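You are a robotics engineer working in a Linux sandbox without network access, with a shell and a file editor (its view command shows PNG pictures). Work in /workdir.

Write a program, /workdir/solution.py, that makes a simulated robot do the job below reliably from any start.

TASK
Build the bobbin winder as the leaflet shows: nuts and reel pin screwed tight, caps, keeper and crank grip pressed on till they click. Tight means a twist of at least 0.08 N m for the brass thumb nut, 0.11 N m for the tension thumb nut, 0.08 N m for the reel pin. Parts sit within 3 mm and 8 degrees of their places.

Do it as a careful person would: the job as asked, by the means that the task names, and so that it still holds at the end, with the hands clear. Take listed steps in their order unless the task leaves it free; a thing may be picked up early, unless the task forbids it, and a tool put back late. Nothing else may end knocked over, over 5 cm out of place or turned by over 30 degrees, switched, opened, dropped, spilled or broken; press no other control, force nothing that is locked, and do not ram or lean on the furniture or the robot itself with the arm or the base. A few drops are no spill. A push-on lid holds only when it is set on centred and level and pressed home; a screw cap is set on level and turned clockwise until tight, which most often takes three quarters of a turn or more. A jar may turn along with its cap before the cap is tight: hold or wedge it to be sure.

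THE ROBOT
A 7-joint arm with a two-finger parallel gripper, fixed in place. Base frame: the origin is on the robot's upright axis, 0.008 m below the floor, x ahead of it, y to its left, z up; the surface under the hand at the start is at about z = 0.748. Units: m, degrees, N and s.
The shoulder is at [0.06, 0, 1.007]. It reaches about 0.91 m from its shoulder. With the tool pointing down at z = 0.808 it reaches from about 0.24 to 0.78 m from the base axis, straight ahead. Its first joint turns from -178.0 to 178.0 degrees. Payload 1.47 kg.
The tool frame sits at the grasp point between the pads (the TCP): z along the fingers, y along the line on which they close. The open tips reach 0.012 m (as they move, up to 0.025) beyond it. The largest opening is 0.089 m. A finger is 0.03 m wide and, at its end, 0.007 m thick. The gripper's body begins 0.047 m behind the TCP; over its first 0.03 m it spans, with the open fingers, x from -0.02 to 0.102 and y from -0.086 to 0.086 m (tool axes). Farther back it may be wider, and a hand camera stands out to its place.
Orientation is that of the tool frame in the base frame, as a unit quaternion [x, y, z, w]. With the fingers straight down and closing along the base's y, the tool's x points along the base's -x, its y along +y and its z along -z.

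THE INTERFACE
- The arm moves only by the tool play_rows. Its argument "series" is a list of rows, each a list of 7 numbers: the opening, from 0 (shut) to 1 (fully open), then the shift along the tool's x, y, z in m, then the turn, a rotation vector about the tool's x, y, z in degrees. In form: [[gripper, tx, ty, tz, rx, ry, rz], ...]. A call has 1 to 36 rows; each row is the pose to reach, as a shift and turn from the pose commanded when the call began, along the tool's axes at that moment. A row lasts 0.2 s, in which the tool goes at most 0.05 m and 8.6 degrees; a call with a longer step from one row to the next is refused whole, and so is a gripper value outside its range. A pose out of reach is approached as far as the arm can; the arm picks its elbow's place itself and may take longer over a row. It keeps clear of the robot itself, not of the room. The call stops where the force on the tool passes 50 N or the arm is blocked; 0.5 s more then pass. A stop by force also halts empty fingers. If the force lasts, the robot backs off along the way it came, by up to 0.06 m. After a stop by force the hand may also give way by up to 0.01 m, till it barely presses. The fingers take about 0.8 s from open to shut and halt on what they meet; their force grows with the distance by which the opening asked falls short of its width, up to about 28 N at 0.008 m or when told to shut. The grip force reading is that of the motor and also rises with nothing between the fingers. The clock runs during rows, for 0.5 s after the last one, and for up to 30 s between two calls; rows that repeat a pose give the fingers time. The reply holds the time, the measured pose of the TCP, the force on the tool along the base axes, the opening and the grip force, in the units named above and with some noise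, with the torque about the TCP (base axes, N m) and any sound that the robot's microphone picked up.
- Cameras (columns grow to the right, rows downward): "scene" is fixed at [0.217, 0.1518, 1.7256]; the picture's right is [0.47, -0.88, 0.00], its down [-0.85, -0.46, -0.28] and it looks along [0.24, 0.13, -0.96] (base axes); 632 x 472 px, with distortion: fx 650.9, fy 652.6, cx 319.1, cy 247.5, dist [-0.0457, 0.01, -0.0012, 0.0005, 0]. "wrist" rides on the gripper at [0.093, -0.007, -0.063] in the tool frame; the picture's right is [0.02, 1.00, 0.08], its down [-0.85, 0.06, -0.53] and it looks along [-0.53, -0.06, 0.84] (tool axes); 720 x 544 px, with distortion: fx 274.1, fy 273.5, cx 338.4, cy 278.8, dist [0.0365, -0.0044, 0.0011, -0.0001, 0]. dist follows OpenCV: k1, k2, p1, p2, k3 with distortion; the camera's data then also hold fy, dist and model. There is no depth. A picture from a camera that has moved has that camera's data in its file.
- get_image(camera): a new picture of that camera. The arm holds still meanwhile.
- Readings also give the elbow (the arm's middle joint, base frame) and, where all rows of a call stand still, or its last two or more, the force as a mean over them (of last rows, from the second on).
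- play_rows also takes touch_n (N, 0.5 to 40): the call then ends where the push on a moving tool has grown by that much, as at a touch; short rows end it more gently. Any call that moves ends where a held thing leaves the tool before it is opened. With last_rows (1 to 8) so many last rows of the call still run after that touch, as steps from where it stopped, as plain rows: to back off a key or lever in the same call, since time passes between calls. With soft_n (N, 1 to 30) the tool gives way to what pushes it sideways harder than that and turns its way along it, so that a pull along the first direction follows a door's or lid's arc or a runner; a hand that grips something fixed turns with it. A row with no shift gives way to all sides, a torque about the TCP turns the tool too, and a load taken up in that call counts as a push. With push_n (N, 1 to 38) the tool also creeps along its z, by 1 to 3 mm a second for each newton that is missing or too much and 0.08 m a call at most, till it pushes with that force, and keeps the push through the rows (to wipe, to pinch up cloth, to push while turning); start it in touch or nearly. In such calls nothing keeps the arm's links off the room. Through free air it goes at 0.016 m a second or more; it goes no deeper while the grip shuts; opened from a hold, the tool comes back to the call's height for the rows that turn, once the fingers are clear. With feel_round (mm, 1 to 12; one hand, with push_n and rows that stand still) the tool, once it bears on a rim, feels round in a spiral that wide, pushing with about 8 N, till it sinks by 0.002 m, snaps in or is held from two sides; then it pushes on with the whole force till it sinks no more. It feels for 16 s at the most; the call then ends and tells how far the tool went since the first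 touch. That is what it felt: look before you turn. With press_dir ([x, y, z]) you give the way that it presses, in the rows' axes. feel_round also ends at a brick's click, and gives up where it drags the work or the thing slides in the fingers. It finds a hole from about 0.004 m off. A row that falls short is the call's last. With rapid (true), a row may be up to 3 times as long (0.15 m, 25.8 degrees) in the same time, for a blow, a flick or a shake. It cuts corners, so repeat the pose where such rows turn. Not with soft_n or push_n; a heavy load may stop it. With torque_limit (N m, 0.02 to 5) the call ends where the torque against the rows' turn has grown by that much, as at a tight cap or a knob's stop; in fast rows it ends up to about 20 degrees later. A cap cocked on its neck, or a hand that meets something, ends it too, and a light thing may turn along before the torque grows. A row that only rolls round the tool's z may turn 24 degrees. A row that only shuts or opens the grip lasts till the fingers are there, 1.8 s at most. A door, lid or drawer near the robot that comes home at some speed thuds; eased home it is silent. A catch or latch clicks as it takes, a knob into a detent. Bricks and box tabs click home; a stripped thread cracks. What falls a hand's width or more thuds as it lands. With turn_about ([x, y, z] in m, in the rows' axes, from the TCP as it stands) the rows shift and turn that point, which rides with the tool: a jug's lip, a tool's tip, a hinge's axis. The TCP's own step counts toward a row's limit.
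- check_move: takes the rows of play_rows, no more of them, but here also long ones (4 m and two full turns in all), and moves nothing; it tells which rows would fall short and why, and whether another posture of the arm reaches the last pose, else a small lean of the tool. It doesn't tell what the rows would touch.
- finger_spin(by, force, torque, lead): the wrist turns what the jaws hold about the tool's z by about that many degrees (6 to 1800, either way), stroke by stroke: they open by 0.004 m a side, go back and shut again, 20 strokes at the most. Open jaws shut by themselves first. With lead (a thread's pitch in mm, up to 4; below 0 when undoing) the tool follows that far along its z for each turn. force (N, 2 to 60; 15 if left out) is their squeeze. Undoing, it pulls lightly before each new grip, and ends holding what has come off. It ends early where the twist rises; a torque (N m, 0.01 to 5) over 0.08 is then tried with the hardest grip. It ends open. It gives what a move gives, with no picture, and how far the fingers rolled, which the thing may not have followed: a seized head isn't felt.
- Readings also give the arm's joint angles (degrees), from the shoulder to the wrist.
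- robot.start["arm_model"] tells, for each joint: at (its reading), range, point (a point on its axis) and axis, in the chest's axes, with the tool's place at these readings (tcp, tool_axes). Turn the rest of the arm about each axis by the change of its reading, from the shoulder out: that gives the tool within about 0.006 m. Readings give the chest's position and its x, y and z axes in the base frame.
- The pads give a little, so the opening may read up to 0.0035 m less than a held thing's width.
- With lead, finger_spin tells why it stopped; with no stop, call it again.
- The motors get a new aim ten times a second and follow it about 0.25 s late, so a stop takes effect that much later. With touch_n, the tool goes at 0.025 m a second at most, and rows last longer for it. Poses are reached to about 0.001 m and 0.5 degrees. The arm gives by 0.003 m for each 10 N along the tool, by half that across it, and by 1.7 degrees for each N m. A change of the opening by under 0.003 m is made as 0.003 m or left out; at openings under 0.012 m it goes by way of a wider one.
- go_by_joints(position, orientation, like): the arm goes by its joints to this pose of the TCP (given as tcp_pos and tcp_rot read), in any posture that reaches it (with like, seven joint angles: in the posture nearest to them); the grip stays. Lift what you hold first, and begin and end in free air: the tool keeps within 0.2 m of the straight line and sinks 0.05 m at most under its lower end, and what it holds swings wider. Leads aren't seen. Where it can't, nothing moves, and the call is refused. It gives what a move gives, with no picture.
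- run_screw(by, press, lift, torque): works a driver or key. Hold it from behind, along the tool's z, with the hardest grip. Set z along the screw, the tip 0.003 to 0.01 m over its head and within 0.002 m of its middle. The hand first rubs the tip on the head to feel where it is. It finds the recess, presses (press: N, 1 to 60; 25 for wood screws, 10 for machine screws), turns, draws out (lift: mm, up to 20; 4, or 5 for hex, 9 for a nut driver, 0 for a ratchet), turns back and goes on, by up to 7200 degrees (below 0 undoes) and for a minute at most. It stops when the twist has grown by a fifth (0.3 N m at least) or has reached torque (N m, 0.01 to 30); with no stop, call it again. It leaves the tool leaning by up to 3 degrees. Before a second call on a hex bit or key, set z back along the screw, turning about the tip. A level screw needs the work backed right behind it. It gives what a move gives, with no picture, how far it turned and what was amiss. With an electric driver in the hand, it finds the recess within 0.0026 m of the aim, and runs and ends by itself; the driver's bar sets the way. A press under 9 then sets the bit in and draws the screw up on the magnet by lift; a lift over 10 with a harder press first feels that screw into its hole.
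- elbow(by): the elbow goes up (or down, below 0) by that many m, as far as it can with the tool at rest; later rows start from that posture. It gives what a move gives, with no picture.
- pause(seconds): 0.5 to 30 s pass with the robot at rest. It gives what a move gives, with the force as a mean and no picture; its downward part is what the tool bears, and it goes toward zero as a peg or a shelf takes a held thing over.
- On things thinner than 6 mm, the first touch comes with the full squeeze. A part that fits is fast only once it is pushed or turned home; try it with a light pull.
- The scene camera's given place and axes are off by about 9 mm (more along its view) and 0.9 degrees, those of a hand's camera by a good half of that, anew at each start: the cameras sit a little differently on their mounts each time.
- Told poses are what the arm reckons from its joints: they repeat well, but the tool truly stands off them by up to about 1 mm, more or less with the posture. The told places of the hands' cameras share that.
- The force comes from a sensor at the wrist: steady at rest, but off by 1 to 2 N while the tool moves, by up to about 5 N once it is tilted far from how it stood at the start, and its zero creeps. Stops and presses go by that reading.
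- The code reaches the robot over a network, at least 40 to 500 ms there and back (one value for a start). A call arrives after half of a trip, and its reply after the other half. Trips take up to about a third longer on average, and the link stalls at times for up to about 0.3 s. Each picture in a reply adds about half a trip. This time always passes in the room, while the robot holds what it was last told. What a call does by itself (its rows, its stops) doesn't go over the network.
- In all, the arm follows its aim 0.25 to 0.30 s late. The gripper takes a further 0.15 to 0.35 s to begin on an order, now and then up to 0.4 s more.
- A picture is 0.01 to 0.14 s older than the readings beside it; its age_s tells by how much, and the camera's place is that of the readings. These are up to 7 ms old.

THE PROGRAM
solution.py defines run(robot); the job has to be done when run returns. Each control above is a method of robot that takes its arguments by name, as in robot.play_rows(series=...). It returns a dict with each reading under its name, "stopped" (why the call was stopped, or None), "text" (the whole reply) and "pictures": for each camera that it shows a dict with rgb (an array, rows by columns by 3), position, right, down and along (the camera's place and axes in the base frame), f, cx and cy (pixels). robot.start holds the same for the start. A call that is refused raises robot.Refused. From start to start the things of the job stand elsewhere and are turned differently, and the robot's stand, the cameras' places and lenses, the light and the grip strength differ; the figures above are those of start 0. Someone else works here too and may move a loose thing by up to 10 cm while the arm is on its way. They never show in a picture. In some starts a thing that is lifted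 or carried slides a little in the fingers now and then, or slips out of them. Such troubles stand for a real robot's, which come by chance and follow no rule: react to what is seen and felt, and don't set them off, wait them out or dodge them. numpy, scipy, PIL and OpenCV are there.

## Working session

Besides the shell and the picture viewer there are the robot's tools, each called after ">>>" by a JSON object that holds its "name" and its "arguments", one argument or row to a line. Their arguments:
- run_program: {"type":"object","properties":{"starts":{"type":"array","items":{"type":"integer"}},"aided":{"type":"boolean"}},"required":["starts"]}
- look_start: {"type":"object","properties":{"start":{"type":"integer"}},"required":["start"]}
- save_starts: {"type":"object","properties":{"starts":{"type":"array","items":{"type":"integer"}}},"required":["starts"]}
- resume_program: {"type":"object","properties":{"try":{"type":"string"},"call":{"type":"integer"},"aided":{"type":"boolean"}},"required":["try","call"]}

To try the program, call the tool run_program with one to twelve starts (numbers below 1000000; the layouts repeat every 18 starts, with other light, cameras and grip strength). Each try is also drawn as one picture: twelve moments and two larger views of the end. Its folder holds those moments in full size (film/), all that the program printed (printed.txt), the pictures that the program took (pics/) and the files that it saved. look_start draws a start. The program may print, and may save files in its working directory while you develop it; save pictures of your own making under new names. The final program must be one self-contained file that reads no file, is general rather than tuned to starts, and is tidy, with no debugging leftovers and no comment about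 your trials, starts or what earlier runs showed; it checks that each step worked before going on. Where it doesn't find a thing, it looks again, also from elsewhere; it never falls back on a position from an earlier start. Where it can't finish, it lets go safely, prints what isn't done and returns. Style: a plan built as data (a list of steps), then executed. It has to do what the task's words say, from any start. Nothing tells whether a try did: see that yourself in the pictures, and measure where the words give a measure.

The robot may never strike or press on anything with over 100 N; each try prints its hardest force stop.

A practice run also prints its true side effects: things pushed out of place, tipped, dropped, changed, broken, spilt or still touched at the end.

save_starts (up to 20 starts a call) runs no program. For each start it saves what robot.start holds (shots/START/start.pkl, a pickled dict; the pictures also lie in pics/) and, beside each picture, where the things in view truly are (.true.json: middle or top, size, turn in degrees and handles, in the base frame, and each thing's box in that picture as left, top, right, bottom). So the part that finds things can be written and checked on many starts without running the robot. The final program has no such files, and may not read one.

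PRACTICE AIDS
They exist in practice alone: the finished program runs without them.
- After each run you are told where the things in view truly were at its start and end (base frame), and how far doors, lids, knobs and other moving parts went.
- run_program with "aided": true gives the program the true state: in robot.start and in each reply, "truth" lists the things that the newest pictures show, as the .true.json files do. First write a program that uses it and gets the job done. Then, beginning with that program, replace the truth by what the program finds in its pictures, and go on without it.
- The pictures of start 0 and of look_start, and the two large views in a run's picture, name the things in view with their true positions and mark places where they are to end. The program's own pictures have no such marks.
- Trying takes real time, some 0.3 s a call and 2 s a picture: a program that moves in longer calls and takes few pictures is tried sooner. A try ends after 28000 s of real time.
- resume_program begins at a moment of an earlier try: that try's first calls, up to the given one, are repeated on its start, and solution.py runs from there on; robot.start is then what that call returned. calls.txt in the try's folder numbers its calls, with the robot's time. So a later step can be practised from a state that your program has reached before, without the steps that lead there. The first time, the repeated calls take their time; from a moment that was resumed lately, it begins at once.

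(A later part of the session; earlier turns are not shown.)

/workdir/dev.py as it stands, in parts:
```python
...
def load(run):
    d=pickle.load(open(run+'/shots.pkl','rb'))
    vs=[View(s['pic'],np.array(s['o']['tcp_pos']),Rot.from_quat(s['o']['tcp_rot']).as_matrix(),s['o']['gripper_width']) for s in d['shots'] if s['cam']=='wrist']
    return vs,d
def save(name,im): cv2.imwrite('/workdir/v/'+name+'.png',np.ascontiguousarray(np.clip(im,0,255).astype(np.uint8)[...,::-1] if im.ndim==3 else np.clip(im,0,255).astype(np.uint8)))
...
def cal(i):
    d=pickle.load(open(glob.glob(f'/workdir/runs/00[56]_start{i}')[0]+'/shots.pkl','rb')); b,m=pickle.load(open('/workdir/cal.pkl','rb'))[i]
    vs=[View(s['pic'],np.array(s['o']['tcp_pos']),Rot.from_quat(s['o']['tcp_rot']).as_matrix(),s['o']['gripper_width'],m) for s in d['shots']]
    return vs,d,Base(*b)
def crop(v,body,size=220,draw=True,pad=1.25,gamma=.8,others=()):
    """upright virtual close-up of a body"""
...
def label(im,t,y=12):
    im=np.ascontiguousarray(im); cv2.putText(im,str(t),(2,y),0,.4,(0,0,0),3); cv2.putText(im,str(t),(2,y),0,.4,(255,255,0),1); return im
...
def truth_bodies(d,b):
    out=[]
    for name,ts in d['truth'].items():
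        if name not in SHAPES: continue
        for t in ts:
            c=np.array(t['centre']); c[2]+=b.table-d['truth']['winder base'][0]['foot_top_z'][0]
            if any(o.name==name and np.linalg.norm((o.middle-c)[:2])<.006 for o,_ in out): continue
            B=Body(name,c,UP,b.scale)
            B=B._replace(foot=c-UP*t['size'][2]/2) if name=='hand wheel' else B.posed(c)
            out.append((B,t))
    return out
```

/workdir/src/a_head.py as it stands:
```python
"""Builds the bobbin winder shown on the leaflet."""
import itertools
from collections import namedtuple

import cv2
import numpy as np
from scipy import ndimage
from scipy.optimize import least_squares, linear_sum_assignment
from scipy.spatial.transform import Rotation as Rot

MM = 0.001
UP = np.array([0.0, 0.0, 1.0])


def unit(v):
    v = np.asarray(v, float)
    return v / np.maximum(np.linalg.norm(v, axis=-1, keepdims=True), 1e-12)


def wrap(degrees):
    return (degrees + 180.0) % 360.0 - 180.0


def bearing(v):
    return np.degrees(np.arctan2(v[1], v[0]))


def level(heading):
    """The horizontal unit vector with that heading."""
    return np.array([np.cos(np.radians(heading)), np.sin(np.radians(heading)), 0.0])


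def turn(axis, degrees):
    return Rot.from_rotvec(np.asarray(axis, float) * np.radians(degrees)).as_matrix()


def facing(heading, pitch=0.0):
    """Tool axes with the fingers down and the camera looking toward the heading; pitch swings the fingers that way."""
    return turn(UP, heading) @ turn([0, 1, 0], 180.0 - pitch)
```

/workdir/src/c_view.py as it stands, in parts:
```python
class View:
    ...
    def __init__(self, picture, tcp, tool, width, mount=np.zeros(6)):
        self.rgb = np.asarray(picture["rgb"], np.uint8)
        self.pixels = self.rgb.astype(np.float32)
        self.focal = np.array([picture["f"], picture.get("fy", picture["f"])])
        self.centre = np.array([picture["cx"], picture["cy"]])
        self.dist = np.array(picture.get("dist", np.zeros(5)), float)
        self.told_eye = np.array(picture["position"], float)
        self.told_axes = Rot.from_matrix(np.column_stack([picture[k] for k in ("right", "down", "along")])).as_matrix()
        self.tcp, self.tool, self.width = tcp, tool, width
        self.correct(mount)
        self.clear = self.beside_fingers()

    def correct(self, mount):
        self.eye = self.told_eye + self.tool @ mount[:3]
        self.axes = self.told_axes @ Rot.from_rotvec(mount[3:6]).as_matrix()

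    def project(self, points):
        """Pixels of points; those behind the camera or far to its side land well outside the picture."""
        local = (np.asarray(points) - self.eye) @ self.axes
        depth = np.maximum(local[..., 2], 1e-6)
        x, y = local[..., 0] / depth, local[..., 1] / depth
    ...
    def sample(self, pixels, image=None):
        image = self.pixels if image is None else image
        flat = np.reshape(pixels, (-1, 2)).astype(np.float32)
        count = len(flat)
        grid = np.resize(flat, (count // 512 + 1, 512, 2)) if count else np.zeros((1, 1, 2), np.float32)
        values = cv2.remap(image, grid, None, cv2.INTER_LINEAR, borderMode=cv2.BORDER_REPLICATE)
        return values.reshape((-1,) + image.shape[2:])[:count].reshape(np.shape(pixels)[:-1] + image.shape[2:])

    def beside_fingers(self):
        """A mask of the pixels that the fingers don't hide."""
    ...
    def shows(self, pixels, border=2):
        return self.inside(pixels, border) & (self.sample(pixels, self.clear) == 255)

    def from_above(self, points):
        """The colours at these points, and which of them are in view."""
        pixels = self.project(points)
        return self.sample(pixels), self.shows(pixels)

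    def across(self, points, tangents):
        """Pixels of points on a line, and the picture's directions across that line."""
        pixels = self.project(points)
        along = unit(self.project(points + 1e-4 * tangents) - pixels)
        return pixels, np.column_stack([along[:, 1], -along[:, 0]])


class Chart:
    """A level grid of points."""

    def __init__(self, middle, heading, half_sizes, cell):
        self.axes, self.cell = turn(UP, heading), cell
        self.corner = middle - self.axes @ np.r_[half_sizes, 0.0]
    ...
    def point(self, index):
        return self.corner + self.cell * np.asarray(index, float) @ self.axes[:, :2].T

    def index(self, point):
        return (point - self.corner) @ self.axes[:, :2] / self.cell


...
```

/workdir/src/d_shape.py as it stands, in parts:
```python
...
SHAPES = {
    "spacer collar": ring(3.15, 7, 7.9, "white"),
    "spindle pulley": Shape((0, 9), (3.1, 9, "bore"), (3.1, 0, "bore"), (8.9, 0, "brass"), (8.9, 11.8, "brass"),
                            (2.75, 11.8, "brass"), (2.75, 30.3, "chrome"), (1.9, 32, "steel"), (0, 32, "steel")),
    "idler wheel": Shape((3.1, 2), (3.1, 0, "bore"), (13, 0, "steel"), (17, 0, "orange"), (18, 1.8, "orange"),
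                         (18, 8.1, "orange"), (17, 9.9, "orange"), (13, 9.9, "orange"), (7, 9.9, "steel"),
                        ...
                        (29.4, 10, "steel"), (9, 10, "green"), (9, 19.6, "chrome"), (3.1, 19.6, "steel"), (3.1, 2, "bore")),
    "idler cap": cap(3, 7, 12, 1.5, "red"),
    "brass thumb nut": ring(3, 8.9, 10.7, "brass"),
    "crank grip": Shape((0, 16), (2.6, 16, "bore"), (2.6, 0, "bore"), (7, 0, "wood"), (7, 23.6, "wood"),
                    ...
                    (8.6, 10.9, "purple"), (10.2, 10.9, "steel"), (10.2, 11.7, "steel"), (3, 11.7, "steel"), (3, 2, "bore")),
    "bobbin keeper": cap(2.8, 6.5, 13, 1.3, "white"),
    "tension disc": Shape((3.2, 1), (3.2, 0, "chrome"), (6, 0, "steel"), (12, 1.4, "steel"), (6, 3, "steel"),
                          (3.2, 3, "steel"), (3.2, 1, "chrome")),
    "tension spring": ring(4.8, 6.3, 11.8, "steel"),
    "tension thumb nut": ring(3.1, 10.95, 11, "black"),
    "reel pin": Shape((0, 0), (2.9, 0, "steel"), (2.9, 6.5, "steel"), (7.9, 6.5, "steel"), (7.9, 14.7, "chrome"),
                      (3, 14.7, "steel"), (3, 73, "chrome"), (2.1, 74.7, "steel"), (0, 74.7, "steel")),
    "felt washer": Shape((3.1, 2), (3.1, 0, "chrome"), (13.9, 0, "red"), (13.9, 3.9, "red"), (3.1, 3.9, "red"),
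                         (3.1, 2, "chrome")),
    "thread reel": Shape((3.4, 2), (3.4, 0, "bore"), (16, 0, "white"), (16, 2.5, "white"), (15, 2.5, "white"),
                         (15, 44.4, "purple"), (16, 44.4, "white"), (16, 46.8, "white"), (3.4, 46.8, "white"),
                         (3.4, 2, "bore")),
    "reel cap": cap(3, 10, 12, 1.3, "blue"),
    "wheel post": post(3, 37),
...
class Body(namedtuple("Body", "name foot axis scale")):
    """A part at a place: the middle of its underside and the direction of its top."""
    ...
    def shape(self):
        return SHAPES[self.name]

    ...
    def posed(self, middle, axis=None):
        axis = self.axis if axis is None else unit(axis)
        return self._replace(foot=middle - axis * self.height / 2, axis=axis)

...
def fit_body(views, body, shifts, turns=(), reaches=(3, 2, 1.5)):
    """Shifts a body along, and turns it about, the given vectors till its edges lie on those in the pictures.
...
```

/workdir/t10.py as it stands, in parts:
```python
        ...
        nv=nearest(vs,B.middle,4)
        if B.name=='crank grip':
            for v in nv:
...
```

View /workdir/v/a.png

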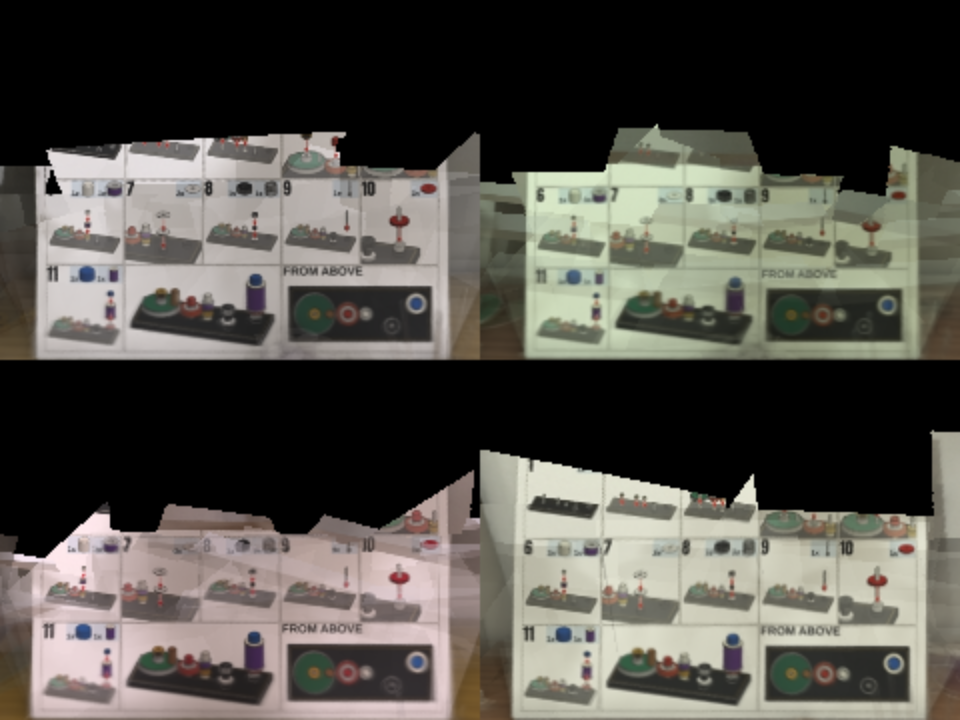

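```bash
cd /workdir && python3 - <<'EOF'
import re
p='src/a_head.py'; s=open(p).read()
s=s.replace("import itertools\nfrom collections import namedtuple\n","import itertools\nfrom collections import namedtuple\nfrom functools import cached_property\n")
s+='''

def ramp(value, low, high):
    """0 at low, 1 at high, and level beyond them."""
    return np.clip((value - low) / (high - low), 0.0, 1.0)


def apart(a, b):
    """The distance between points as seen from above."""
    return np.linalg.norm((np.asarray(a) - b)[..., :2], axis=-1)
'''
open(p,'w').write(s)
p='src/c_view.py'; s=open(p).read()
s=s.replace('''        self.clear = self.beside_fingers()
''','''        self.clear = self.beside_fingers()
        self.white, self.screens = np.full(3, 160.0), []

    @cached_property
    def slopes(self):
        """Products of the picture's gradients: xx, xy and yy."""
        smooth = cv2.GaussianBlur(np.sqrt(self.pixels + 10), (0, 0), 0.7)
        x, y = (cv2.Sobel(smooth, -1, *order, scale=1 / 8) for order in ((1, 0), (0, 1)))
        return np.dstack([(x * x).sum(2), (x * y).sum(2), (y * y).sum(2)])
''')
s=s.replace('''        pixels = self.project(points)
        return self.sample(pixels), self.shows(pixels)
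''','''        pixels = self.project(points)
        return self.sample(pixels), self.shows(pixels)

    def sees(self, points, border=2):
        seen = self.shows(self.project(points), border)
        for screen in self.screens:
            seen &= ~screen.hides(self.eye, points)
        return seen

    def fineness(self, points):
        """Pixels to the mm at these points, or 0 where they are hidden."""
        offset = points - self.eye
        distance = np.linalg.norm(offset, axis=-1)
        return self.sees(points, 12) * self.focal[0] * MM / distance * np.sqrt(np.abs(offset[..., 2]) / distance)
''')
open(p,'w').write(s)
EOF
cat > src/f_table.py <<'EOF'


class Stand(namedtuple("Stand", "foot heading half_width")):
    """A leaflet leaning back on its stand: the middle of its lower edge, the heading in which one faces it, half its width."""
    LEAN, DEPTH, HEIGHT = np.radians(18.0), 0.145, 0.315

    def local(self, points):
        """How far points are in front of the sheet, behind its lower edge, beyond its sides, and above the table."""
        deep, along, high = np.moveaxis((points - self.foot) @ turn(UP, self.heading), -1, 0)
        return high * np.sin(self.LEAN) - deep * np.cos(self.LEAN), deep, np.abs(along) - self.half_width, high

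    def distance(self, points):
        front, deep, beyond, high = self.local(points)
        gaps = np.stack([np.maximum(front, deep - self.DEPTH), beyond, high - self.HEIGHT])
        return np.linalg.norm(np.maximum(gaps, 0), axis=0) + np.minimum(gaps.max(0), 0)

    def hides(self, eye, points):
        near, far = self.local(eye)[0], self.local(points)[0]
        share = np.abs(near) / (np.abs(near) + np.abs(far) + 1e-9)
        _, _, beyond, high = self.local(eye + share[..., None] * (points - eye))
        return (near * far < 0) & (beyond < 0) & (high < self.HEIGHT)


def paper_edges(views, middle, half_size):
    """A function that tells how strong a step from table to paper is along lines, given by heading, distances and stations."""
    chart = Chart(middle, 0.0, (half_size, half_size), 1.5 * MM)
    layers = []
    for view in views:
        colours, shown = view.from_above(chart.points)
        layers.append(np.ma.masked_array(colours.min(-1) - 0.5 * np.ptp(colours, axis=-1), ~shown))
    pale = np.ma.median(np.ma.stack(layers), 0).filled(np.nan)

    def steps(heading, ahead, along):
        line = middle + np.multiply.outer(ahead, level(heading))[..., None, :] + np.outer(along, level(heading + 90))
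        paper, wood = (ndimage.map_coordinates(pale, np.moveaxis(chart.index(line + d * level(heading)), -1, 0), order=1)
                       for d in (3 * MM, -3 * MM))
        return np.clip(np.nan_to_num(paper - wood), 0, None)

    return steps


def best_run(flags):
    """The ends of the stretch in which true flags outnumber false ones the most."""
    gain = np.cumsum(np.where(flags, 1, -1))
    return np.unravel_index(np.triu(gain[None] - gain[:, None]).argmax(), (len(gain),) * 2)


def find_leaflet(views, base):
    """The leaflet's lower edge: a long straight step from table to paper that all views put at the same place."""
    origin = np.r_[base.top[:2], base.table]
    steps = paper_edges(views, origin, 0.42)
    aheads, along = np.arange(0.05, 0.34, 2 * MM), np.arange(-0.25, 0.25, 5 * MM)
    headings = bearing(origin) + np.arange(-80, 80, 0.5)
    scores = np.array([np.sqrt(steps(heading, aheads, along)).mean(1) for heading in headings])
    i, j = np.unravel_index(ndimage.gaussian_filter(scores, 1).argmax(), scores.shape)
    along = np.arange(-0.34, 0.34, MM)
    step = steps(headings[i], aheads[j], along)
    first, last = along[list(best_run(step > 0.3 * np.percentile(step, 75)))]
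    if not 0.3 < last - first < 0.5:
        return None
    return Stand(origin + aheads[j] * level(headings[i]) + (first + last) / 2 * level(headings[i] + 90),
                 headings[i], (last - first) / 2)


def find_neighbours(views, leaflet):
    """Other leaflets that stand in line with this one."""
    stands = []
    for side in (-1, 1):
        outward = side * level(leaflet.heading + 90)
        middle = leaflet.foot + (leaflet.half_width + 0.24) * outward
        aheads, along = np.arange(-0.03, 0.03, 2 * MM), np.arange(-0.19, 0.19, MM)
        steps = paper_edges(views, middle, 0.2)(leaflet.heading, aheads, side * along)
        j = np.sqrt(steps).mean(1).argmax()
        first, last = along[list(best_run(steps[j] > 25))]
        if last - first > 0.08:
            stands.append(Stand(middle + aheads[j] * level(leaflet.heading) + (first + 0.25) * outward, leaflet.heading, 0.25))
    return stands


def paper_colour(views, leaflet):
    margin = (leaflet.foot + 4 * MM * (UP + np.tan(Stand.LEAN) * level(leaflet.heading))
              + np.outer(np.linspace(-0.9, 0.9, 60) * leaflet.half_width, level(leaflet.heading + 90)))
    return np.median(np.vstack([colours[shown & (colours.max(1) < 250)]
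                                for colours, shown in (view.from_above(margin) for view in views)]), 0)
EOF
cat > src/g_find.py <<'EOF'


# Bounds on hue (degrees), saturation, and brightness against the paper's: nothing fits outside the outer two of four.
ANY = (-999, -998, 998, 999)
FINISHES = {
    "white": (ANY, (-1, 0, 0.16, 0.32), (0.35, 0.65, 8, 9)),
    "steel": (ANY, (-1, 0, 0.14, 0.30), (0.25, 0.42, 8, 9)),
    "black": (ANY, (-1, 0, 0.24, 0.42), (-1, 0, 0.33, 0.52)),
    "bore": (ANY, ANY, (-1, 0, 0.35, 0.75)),
    "brass": ((29, 37, 48, 56), (0.45, 0.62, 8, 9), ANY),
    "orange": ((0, 6, 16, 22), (0.40, 0.55, 8, 9), ANY),
    "red": ((-18, -10, 8, 16), (0.40, 0.55, 8, 9), ANY),
    "green": ((125, 142, 165, 180), (0.10, 0.25, 8, 9), ANY),
    "blue": ((195, 205, 225, 238), (0.30, 0.50, 8, 9), ANY),
    "purple": ((240, 255, 290, 310), (0.05, 0.18, 8, 9), ANY),
    "wood": ((19, 24, 33, 38), (0.30, 0.40, 0.60, 0.72), (0.25, 0.40, 8, 9)),
}
# The outline by which a part is spotted, as (radius, height, finish): when upright, and when it lies on its side.
OUTLINES = {
    "spacer collar": ((7, 7.9, "white"), (6, 4, "white")),
    "spindle pulley": ((8.9, 11.8, "brass"), (7.5, 6, "brass")),
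    "idler wheel": ((18, 8, "orange"), (18, 5, "orange")),
    "hand wheel": ((29.4, 10, "green"), (29.4, 5, "green")),
    "idler cap": ((6.8, 11, "red"), (6.5, 6, "red")),
    "brass thumb nut": ((8.9, 10.7, "brass"), (7, 5.4, "brass")),
    "crank grip": ((6.8, 24, "wood"), (7, 12.8, "wood")),
    "bobbin": ((10.2, 11.7, "steel"), (7, 5.8, "purple")),
    "bobbin keeper": ((6.3, 12, "white"), (6.5, 6.5, "white")),
    "tension disc": ((12, 1.5, "steel"), (12, 1.5, "steel")),
    "tension spring": ((6.3, 11.8, "steel"), (6, 5.9, "steel")),
    "tension thumb nut": ((10.95, 11, "black"), (8, 5.5, "black")),
    "reel pin": ((7.9, 14.7, "steel"), (6, 10.6, "steel")),
    "felt washer": ((13.9, 3.9, "red"), (13.9, 2, "red")),
    "thread reel": ((16, 46.8, "white"), (15, 23.4, "purple")),
    "reel cap": ((9.8, 11, "blue"), (8, 6, "blue")),
}
BOARD, PEDESTAL = 5.5, 13.0
Sighting = namedtuple("Sighting", "score body")


def in_hsv(colours):
    hsv = cv2.cvtColor(np.reshape(colours, (-1, 1, 3)).astype(np.float32), cv2.COLOR_RGB2HSV).reshape(np.shape(colours))
    hsv[..., 0] = (hsv[..., 0] + 40) % 360 - 40
    return hsv


def likeness(hsv, finish):
    match = np.ones(hsv.shape[:-1], np.float32)
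    for channel, bounds in enumerate(FINISHES[finish]):
        if bounds is not ANY:
            match *= np.interp(hsv[..., channel], bounds, (0, 1, 1, 0))
    return match


def best_views(views, point, count=4):
    fineness = np.array([view.fineness(point[None])[0] for view in views])
    return [views[k] for k in np.argsort(-fineness)[:count] if fineness[k] > 0.35 * fineness.max()]


def agreement(views, body, shifts=np.zeros((1, 3))):
    """For each shift of a body, how well its edges and its colours agree with the pictures, from 0 to 1."""
    edge, colour = np.zeros((2, len(views), len(shifts)))
    weights = np.full(len(views), 1e-6)
    for k, view in enumerate(views):
        points, tangents = body.edges(view.eye)
        seen = view.sees(points)
        if seen.sum() < 8:
            continue
        weights[k] = seen.mean()
        x, y = view.across(points[seen], tangents[seen])[1].T
        xx, xy, yy = np.moveaxis(view.sample(view.project(points[seen] + shifts[:, None]), view.slopes), -1, 0)
        edge[k] = (((x * x - y * y) * (xx - yy) + 4 * x * y * xy) / (xx + yy + 0.12)).mean(1)
        points, faces = body.faces(view.eye)
        finishes = np.array(body.shape.finishes)[faces]
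        told = view.sees(points) & (finishes != "chrome")
        if told.any():
            hsv = in_hsv(view.sample(view.project(points[told] + shifts[:, None])) / view.white)
            matches = [likeness(hsv[:, finishes[told] == finish], finish) for finish in set(finishes[told])]
            colour[k] = np.average([m.mean(1) for m in matches], 0, [np.sqrt(m.shape[1]) for m in matches])
    return np.maximum(np.average(edge, 0, weights), 0) * np.average(colour, 0, weights) if views else np.zeros(len(shifts))


class Plan:
    """A region as seen from straight above, blended from all views, in focus at any chosen height."""

    def __init__(self, views, middle, heading, half_sizes):
        self.views, self.layers = views, {}
        self.coarse = Chart(middle, heading, half_sizes, 8 * MM)
        self.size = tuple(8 * n for n in self.coarse.shape[::-1])

    def layer(self, height):
        """Colours, and edge strengths in eight directions, at that height (mm)."""
        height = 2 * round(height / 2)
        if height not in self.layers:
            points, blend, total = self.coarse.points + height * MM * UP, 0.0, 1e-9
            for view in self.views:
                weight = cv2.erode(view.fineness(points).astype(np.float32), np.ones((3, 3))) ** 4
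                weight, pixels = (cv2.resize(m, self.size) for m in (weight, view.project(points).astype(np.float32)))
                blend = blend + weight[..., None] * cv2.remap(view.pixels, pixels, None, cv2.INTER_LINEAR)
                total = total + weight[..., None]
            blend = blend / total
            x, y = (cv2.Sobel(np.sqrt(blend + 10), -1, *order, scale=1 / 8) for order in ((1, 0), (0, 1)))
            xx, xy, yy = (x * x).sum(2), (x * y).sum(2), (y * y).sum(2)
            edges = np.stack([xx - yy, 2 * xy]) / (xx + yy + 0.06)
            self.layers[height] = in_hsv(blend / self.views[0].white).astype(np.float16), edges.astype(np.float16)
        return [stored.astype(np.float32) for stored in self.layers[height]]

    def discs(self, radius, height, finish):
        """How much each place looks like the middle of a disc of that radius (mm), height and finish."""
        hsv, edges = self.layer(height)
        y, x = np.indices((2 * int(radius) + 5,) * 2) - int(radius) - 2.0
        r, angle = np.hypot(x, y), np.arctan2(y, x)
        rim, face = ramp(np.abs(r - radius), 1.2, 0), 1.0 * (r < radius - 0.7) * (r > radius - 4)
        roundness = sum(cv2.filter2D(edge, -1, rim * wave(2 * angle) / rim.sum()) for edge, wave in zip(edges, (np.cos, np.sin)))
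        return np.maximum(roundness, 0) * cv2.filter2D(likeness(hsv, finish), -1, face / face.sum())

    def peaks(self, scores, count):
        """The best places in a stack of score maps, and the map that each is in."""
        best = scores.max(0)
        spots = np.argwhere((best == cv2.dilate(best, np.ones((11, 11)))) & (best > 0.03))
        spots = spots[np.argsort(-best[tuple(spots.T)])[:count]]
        return [(self.coarse.point((spot - 3.5) / 8), scores[:, spot[0], spot[1]].argmax()) for spot in spots]


def lattice(*stations):
    return np.array(list(itertools.product(*stations)), float) * MM


def settle(views, body, turning=0.0):
    """Fits a roughly placed body to the pictures and rates it."""
    views = best_views(views, body.middle)
    across = np.linalg.svd(body.axis[None])[2][1:]
    body = fit_body(views, body, np.eye(3) * MM, turning * across if turning else ())
    return Sighting(agreement(views, body)[0], body)


def spot_upright(plan, name, scale, count):
    radius, height, finish = OUTLINES[name][0]
    supports = {"tension disc": (0, BOARD, PEDESTAL), "felt washer": (0, BOARD, PEDESTAL)}.get(name, (0, BOARD))
    scores = np.array([plan.discs(scale * radius, scale * (height + support), finish) for support in supports])
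    return [settle(plan.views, Body(name, place + supports[k] * scale * MM * UP, UP, scale))
            for place, k in plan.peaks(scores, count)]


def spot_fallen(plan, name, scale, count, tilts, taken):
    """Looks for a part that lies or leans, away from the bodies that are known."""
    radius, height, finish = OUTLINES[name][1]
    corners = SHAPES[name].corners - [0, height]
    scores = np.array([plan.discs(scale * radius, scale * (radius + support), finish) for support in (0, BOARD)])
    places = [place for place, _ in plan.peaks(scores, 4 * count)
              if all(apart(place, body.middle) > body.radius + 2 * MM for body in taken)]
    sightings = []
    for place in places[:count]:
        views, tries = best_views(plan.views, place, 3), []
        for tilt, yaw in itertools.product(np.radians(tilts), range(0, 360, 20)):
            if yaw == 0 or np.sin(tilt) > 0.1:
                axis = np.cos(tilt) * UP + np.sin(tilt) * level(yaw)
                rest = (corners @ [np.sin(tilt), -np.cos(tilt)]).max()
                body = Body(name, place + scale * MM * (rest * UP - height * axis), axis, scale)
                shifts = lattice(np.arange(-9, 9.1, 1.5), np.arange(-3, 3.1, 1.5), (0, BOARD / 2, BOARD)) @ turn(UP, yaw).T
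                rates = agreement(views, body, shifts)
                tries.append(Sighting(rates.max(), body.posed(body.middle + shifts[rates.argmax()])))
        tries.sort(key=lambda sighting: -sighting.score)
        sightings += [settle(plan.views, body, 0.1) for _, body in tries[:3]]
    return sightings


def share_out(sightings, wanted, least=0.15):
    """Gives each wanted name a place of its own, so that the sum of the scores is the highest."""
    places = []
    for sighting in sorted(sightings, key=lambda s: -s.score * np.sqrt(s.body.radius)):
        body = sighting.body
        place = next((p for p in places if apart(p[0].body.middle, body.middle) < 0.8 * (p[0].body.radius + body.radius)), None)
        if place:
            place.append(sighting)
        elif sighting.score > least:
            places.append([sighting])
    table = [[max((s for s in place if s.body.name == name), key=lambda s: s.score, default=Sighting(0.0, None))
              for place in places] for name in wanted]
    scores = np.array([[s.score for s in row] for row in table]).reshape(len(wanted), len(places))
    return [table[i][j] for i, j in zip(*linear_sum_assignment(scores ** 2, maximize=True)) if scores[i, j] > least]
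EOF
cat >> dev.py <<'EOF'
def scene(i):
    vs,d,b=cal(i); vs=vs[1:18]; L=pickle.load(open('/workdir/leaf.pkl','rb')); lf=Stand(*L[i]); w=paper_colour(vs,lf)
    st=[lf]+find_neighbours(vs,lf)
    for v in vs: v.white,v.screens=w,st
    return vs,d,b,st
WANT=['spacer collar']*2+['tension disc']+list(OUTLINES)
EOF
cat > t12.py <<'EOF'
from dev import *
for i in map(int,sys.argv[1:]):
    t0=time.time(); vs,d,b,st=scene(i); lf=st[0]; t1=time.time()
    plan=Plan(vs,lf.foot-.11*level(lf.heading),lf.heading,(.27,.36))
    S=[s for n in OUTLINES for s in spot_upright(plan,n,b.scale,WANT.count(n)+4)]; t2=time.time()
    F=share_out(S,[w for w in WANT if w!='crank grip'])
    G=spot_fallen(plan,'crank grip',b.scale,6,[90],[f.body for f in F]); t3=time.time()
    S+=G; F=share_out(S,WANT)
    T=truth_bodies(d,b)
    print('==',i,'gap',[round(-(s.foot-lf.foot)@level(lf.heading+90)-s.half_width-lf.half_width,3) for s in st[1:]],'t',np.round(np.diff([t0,t1,t2,t3])),len(F))
    for s in F:
        B=s.body; e=[(B.middle-t.middle)*1e3 for t,_ in T if t.name==B.name]; e=min(e,key=np.linalg.norm) if e else None
        oth=max([o.score for o in S if o.body.name==B.name and all(apart(o.body.middle,f.body.middle)>.008 for f in F if f.body.name==B.name)],default=0)
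        riv=max([(round(o.score,2),o.body.name) for o in S if o.body.name!=B.name and apart(o.body.middle,B.middle)<.008],default=(0,''))
        bad=e is not None and np.linalg.norm(e)>2.5
        if len(sys.argv)==2 or bad or s.score<.3 or oth>.75*s.score or riv[0]>.8*s.score: print('%-18s %.2f other %.2f rival %.2f %-16s z %.1f tilt %.0f'%(B.name,s.score,oth,*riv,(B.foot[2]-b.table)*1e3,B.tilt),e,'BAD'*int(bad))
    pickle.dump([(s.score,tuple(s.body)) for s in F],open(f'/tmp/found{i}.pkl','wb'))
EOF
python3 t12.py 0
```

```text
== 0 gap [np.float64(0.166)] t [1. 5. 2.] 18
spacer collar      0.69 other 0.39 rival 0.56 bobbin keeper    z -0.0 tilt 0 [-0.23  0.25  0.02] 
spacer collar      0.77 other 0.39 rival 0.64 bobbin keeper    z 0.2 tilt 0 [-0.64 -0.11  0.26] 
tension disc       0.71 other 0.65 rival 0.26 bobbin           z 12.6 tilt 0 [-0.34  0.57 -0.83] 
spacer collar      0.67 other 0.39 rival 0.52 bobbin keeper    z 0.0 tilt 0 [-0.99 -0.36  0.11] 
spindle pulley     0.67 other 0.20 rival 0.56 brass thumb nut  z -0.6 tilt 0 [-0.26 -0.04 -0.11] 
idler wheel        0.70 other 0.05 rival 0.65 tension disc     z 4.7 tilt 0 [-0.52 -0.13 -1.14] 
hand wheel         0.73 other 0.00 rival 0.20 reel pin         z 4.7 tilt 0 [-0.14  0.15 -0.77] 
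idler cap          0.75 other 0.12 rival 0.07 felt washer      z 5.2 tilt 0 [-0.06 -0.02 -0.62] 
brass thumb nut    0.55 other 0.56 rival 0.20 spindle pulley   z -0.1 tilt 0 [ 0.17 -0.29  0.37] 
crank grip         0.51 other 0.28 rival 0.00                  z 6.4 tilt 87 [-0.64 -0.35  0.07] 
bobbin             0.76 other 0.31 rival 0.42 tension disc     z -0.1 tilt 0 [ 0.28 -0.03 -0.1 ] 
bobbin keeper      0.61 other 0.64 rival 0.39 tension spring   z -0.2 tilt 0 [-0.26  0.27  0.45] 
tension disc       0.71 other 0.65 rival 0.25 bobbin           z 12.5 tilt 0 [-0.36  0.45 -0.93] 
tension spring     0.51 other 0.43 rival 0.39 spacer collar    z 0.2 tilt 0 [0.16 0.64 0.25] 
tension thumb nut  0.66 other 0.29 rival 0.00                  z -0.5 tilt 0 None 
felt washer        0.64 other 0.08 rival 0.09 idler cap        z 12.3 tilt 0 [-0.62 -0.03 -0.74] 
thread reel        0.80 other 0.10 rival 0.00                  z -0.0 tilt 0 [-0.01  0.38  0.02] 
reel cap           0.78 other 0.25 rival 0.00                  z -0.3 tilt 0 None 
```

```bash
cd /workdir && sed -i 's/supports = {"tension disc": (0, BOARD, PEDESTAL), "felt washer": (0, BOARD, PEDESTAL)}.get(name, (0, BOARD))/supports = (0, BOARD) + HOLDERS.get(name, ())/; s/^BOARD, PEDESTAL = 5.5, 13.0/BOARD = 5.5\nHOLDERS = {"tension disc": (13.0,), "felt washer": (13.0,), "reel pin": (7.5,)}/' src/g_find.py && (python3 t12.py 0 1 2 3 4 5 6 7 8 > /tmp/o1 & python3 t12.py 9 10 11 12 13 14 15 16 17 > /tmp/o2; wait; cat /tmp/o1 /tmp/o2 | grep -v -E "^(spacer collar|tension disc|brass thumb nut|spindle pulley|bobbin keeper|idler wheel) +0\.[5-9].*[^D]$")
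```

```text
== 0 gap [np.float64(0.166)] t [1. 5. 2.] 19
tension spring     0.51 other 0.43 rival 0.39 spacer collar    z 0.2 tilt 0 [0.16 0.64 0.25] 
== 1 gap [np.float64(0.179)] t [1. 5. 2.] 19
crank grip         0.32 other 0.30 rival 0.00                  z 4.8 tilt 89 [ 371.61 -249.05   -7.92] BAD
bobbin             0.65 other 0.39 rival 0.67 tension disc     z 0.1 tilt 0 [0.12 0.19 0.12] 
tension spring     0.43 other 0.42 rival 0.00                  z 0.2 tilt 0 [-0.91  0.1   0.25] 
tension thumb nut  0.27 other 0.14 rival 0.39 bobbin           z -0.2 tilt 0 None 
reel pin           0.27 other 0.19 rival 0.14 tension thumb nut z 4.7 tilt 0 None 
== 2 gap [np.float64(0.161)] t [1. 6. 2.] 17
spacer collar      0.39 other 0.58 rival 0.26 bobbin keeper    z 3.4 tilt 0 [-145.62 -334.97    3.28] BAD
bobbin             0.77 other 0.25 rival 0.62 tension disc     z 0.5 tilt 0 [-0.5   0.84  0.18] 
bobbin keeper      0.48 other 0.68 rival 0.35 spacer collar    z 0.3 tilt 0 [ 90.47 510.66   0.62] BAD
== 3 gap [np.float64(0.178)] t [1. 6. 2.] 17
== 4 gap [np.float64(0.185)] t [1. 6. 2.] 17
spacer collar      0.62 other 0.53 rival 0.52 bobbin keeper    z 1.8 tilt 0 [-2.09 -0.96  1.62] BAD
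spindle pulley     0.44 other 0.28 rival 0.39 brass thumb nut  z 1.5 tilt 0 [-0.71 -1.08  0.93] 
tension thumb nut  0.39 other 0.34 rival 0.00                  z -0.2 tilt 0 None 
== 5 gap [np.float64(0.176)] t [0. 6. 2.] 17
spacer collar      0.49 other 0.62 rival 0.58 bobbin keeper    z 4.3 tilt 0 [430.52 -38.51   3.95] BAD
crank grip         0.36 other 0.35 rival 0.00                  z 11.6 tilt 89 [ 0.11  0.19 -1.11] 
== 6 gap [np.float64(0.182)] t [1. 6. 2.] 18
crank grip         0.49 other 0.39 rival 0.02 spindle pulley   z 6.4 tilt 87 [-0.39  1.    0.16] 
bobbin             0.65 other 0.34 rival 0.56 tension disc     z -0.5 tilt 0 [-0.46  0.72 -0.52] 
tension spring     0.41 other 0.36 rival 0.27 spacer collar    z 6.1 tilt 0 [0.21 0.78 0.09] 
felt washer        0.43 other 0.05 rival 0.22 idler cap        z 6.0 tilt 0 [ 0.6   1.94 -8.04] BAD
== 7 gap [np.float64(0.174)] t [1. 6. 2.] 18
crank grip         0.52 other 0.44 rival 0.00                  z 7.3 tilt 89 [-0.26 -0.04  0.42] 
== 8 gap [np.float64(0.155)] t [1. 6. 2.] 19
crank grip         0.28 other 0.23 rival 0.00                  z 13.3 tilt 91 [-1.52 -0.96  0.1 ] 
tension spring     0.42 other 0.39 rival 0.00                  z 0.5 tilt 0 [-1.56 -1.1   0.58] 
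tension thumb nut  0.24 other 0.21 rival 0.00                  z 0.4 tilt 0 None 
== 9 gap [np.float64(0.154)] t [1. 5. 2.] 19
idler cap          0.22 other 0.13 rival 0.07 felt washer      z -0.6 tilt 0 [ 0.44  0.49 -5.97] BAD
brass thumb nut    0.21 other 0.49 rival 0.09 spindle pulley   z 0.0 tilt 0 [ 0.93  0.88 -4.92] BAD
crank grip         0.44 other 0.42 rival 0.00                  z 4.6 tilt 90 [179.14  80.71  -7.31] BAD
tension spring     0.58 other 0.45 rival 0.45 spacer collar    z 0.7 tilt 0 [-0.55  0.09  1.3 ] 
== 10 gap [np.float64(0.179)] t [1. 5. 2.] 18
crank grip         0.49 other 0.45 rival 0.00                  z 7.8 tilt 91 [-0.36 -0.29  0.55] 
tension spring     0.64 other 0.57 rival 0.00                  z 0.5 tilt 0 [-0.65 -0.16  0.04] 
== 11 gap [np.float64(0.179)] t [1. 6. 2.] 19
spacer collar      0.26 other 0.55 rival 0.34 bobbin keeper    z 0.3 tilt 0 [ 0.73  0.34 -3.68] BAD
bobbin             0.74 other 0.30 rival 0.69 tension disc     z -0.3 tilt 0 [ 1.15  0.35 -0.35] 
== 12 gap [np.float64(0.166)] t [1. 6. 2.] 19
tension spring     0.40 other 0.41 rival 0.00                  z 6.0 tilt 0 [-0.3  -0.26 -0.47] 
== 13 gap [np.float64(0.16)] t [1. 6. 2.] 18
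spindle pulley     0.47 other 0.29 rival 0.42 brass thumb nut  z 5.7 tilt 0 [ 1.72 -0.38 -0.95] 
tension spring     0.48 other 0.41 rival 0.00                  z 0.0 tilt 0 [ 1.76 -0.87  0.07] 
== 14 gap [np.float64(0.163)] t [1. 5. 2.] 17
== 15 gap [np.float64(0.161)] t [1. 6. 2.] 18
spindle pulley     0.49 other 0.28 rival 0.42 brass thumb nut  z 1.3 tilt 0 [-0.89  0.48  1.03] 
idler wheel        0.47 other 0.07 rival 0.38 tension disc     z 1.0 tilt 0 [-0.75  0.17  0.85] 
tension spring     0.53 other 0.50 rival 0.50 spacer collar    z 1.3 tilt 0 [-0.97  0.15  1.05] 
tension thumb nut  0.34 other 0.18 rival 0.54 bobbin           z -0.3 tilt 0 None 
== 16 gap [np.float64(0.142)] t [1. 6. 2.] 17
brass thumb nut    0.45 other 0.53 rival 0.21 spindle pulley   z 5.5 tilt 0 [ 0.59  0.35 -0.5 ] 
bobbin             0.74 other 0.45 rival 0.65 tension disc     z -0.2 tilt 0 [ 0.52 -0.86  0.33] 
tension spring     0.32 other 0.38 rival 0.43 bobbin keeper    z 4.8 tilt 0 [-316.72  447.86    5.37] BAD
tension thumb nut  0.50 other 0.21 rival 0.45 bobbin           z -1.0 tilt 0 None 
felt washer        0.39 other 0.09 rival 0.05 idler cap        z 6.0 tilt 0 [-0.14  2.16 -6.2 ] BAD
== 17 gap [np.float64(0.169)] t [1. 6. 2.] 18
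crank grip         0.34 other 0.32 rival 0.00                  z 13.8 tilt 95 [-0.92 -0.08 -0.27] 
bobbin keeper      0.49 other 0.66 rival 0.29 tension spring   z 6.5 tilt 0 None 
tension spring     0.65 other 0.40 rival 0.51 spacer collar    z 5.4 tilt 0 [0.4  0.34 5.41] BAD
```

```bash
cd /workdir && cat > t13.py <<'EOF'
from dev import *
from collections import Counter
rows=[]
for i in range(18):
    vs,d,b,st=scene(i); F=[Body(*t) for _,t in pickle.load(open(f'/tmp/found{i}.pkl','rb'))]
    print(i,list((Counter(WANT)-Counter(f.name for f in F)).elements()))
    T=truth_bodies(d,b); row=[]
    lf=st[0]; u,w=level(lf.heading),level(lf.heading+90)
    felt=[t for t,_ in T if t.name=='felt washer'][0]
    for n in ['reel pin','tension spring','crank grip','felt washer','tension thumb nut']:
        B=([t for t,_ in T if t.name==n]+[f for f in F if f.name==n]+[None])[0]
        if n=='reel pin': B=Body(n,felt.foot+.065*u+.065*w-.02*UP,UP,1)
        if B is None: row+= [np.zeros((110,110,3),np.uint8)]*2; continue
        row+=[label(crop(v,B,110,False,pad=1.4 if n!='reel pin' else 1),i) for v in (best_views(vs,B.middle,2)*2)[:2]]
    rows.append(np.vstack(row))
save('a',np.hstack(rows))
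EOF
python3 t13.py
```

```text
0 []
1 []
2 ['tension spring', 'reel pin']
3 ['tension spring', 'reel pin']
4 ['tension spring', 'reel pin']
5 ['tension spring', 'reel pin']
6 ['reel pin']
7 ['tension spring']
8 []
9 []
10 ['reel pin']
11 []
12 []
13 ['reel pin']
14 ['tension spring', 'reel pin']
15 ['reel pin']
16 ['spacer collar', 'reel pin']
17 ['reel pin']
```

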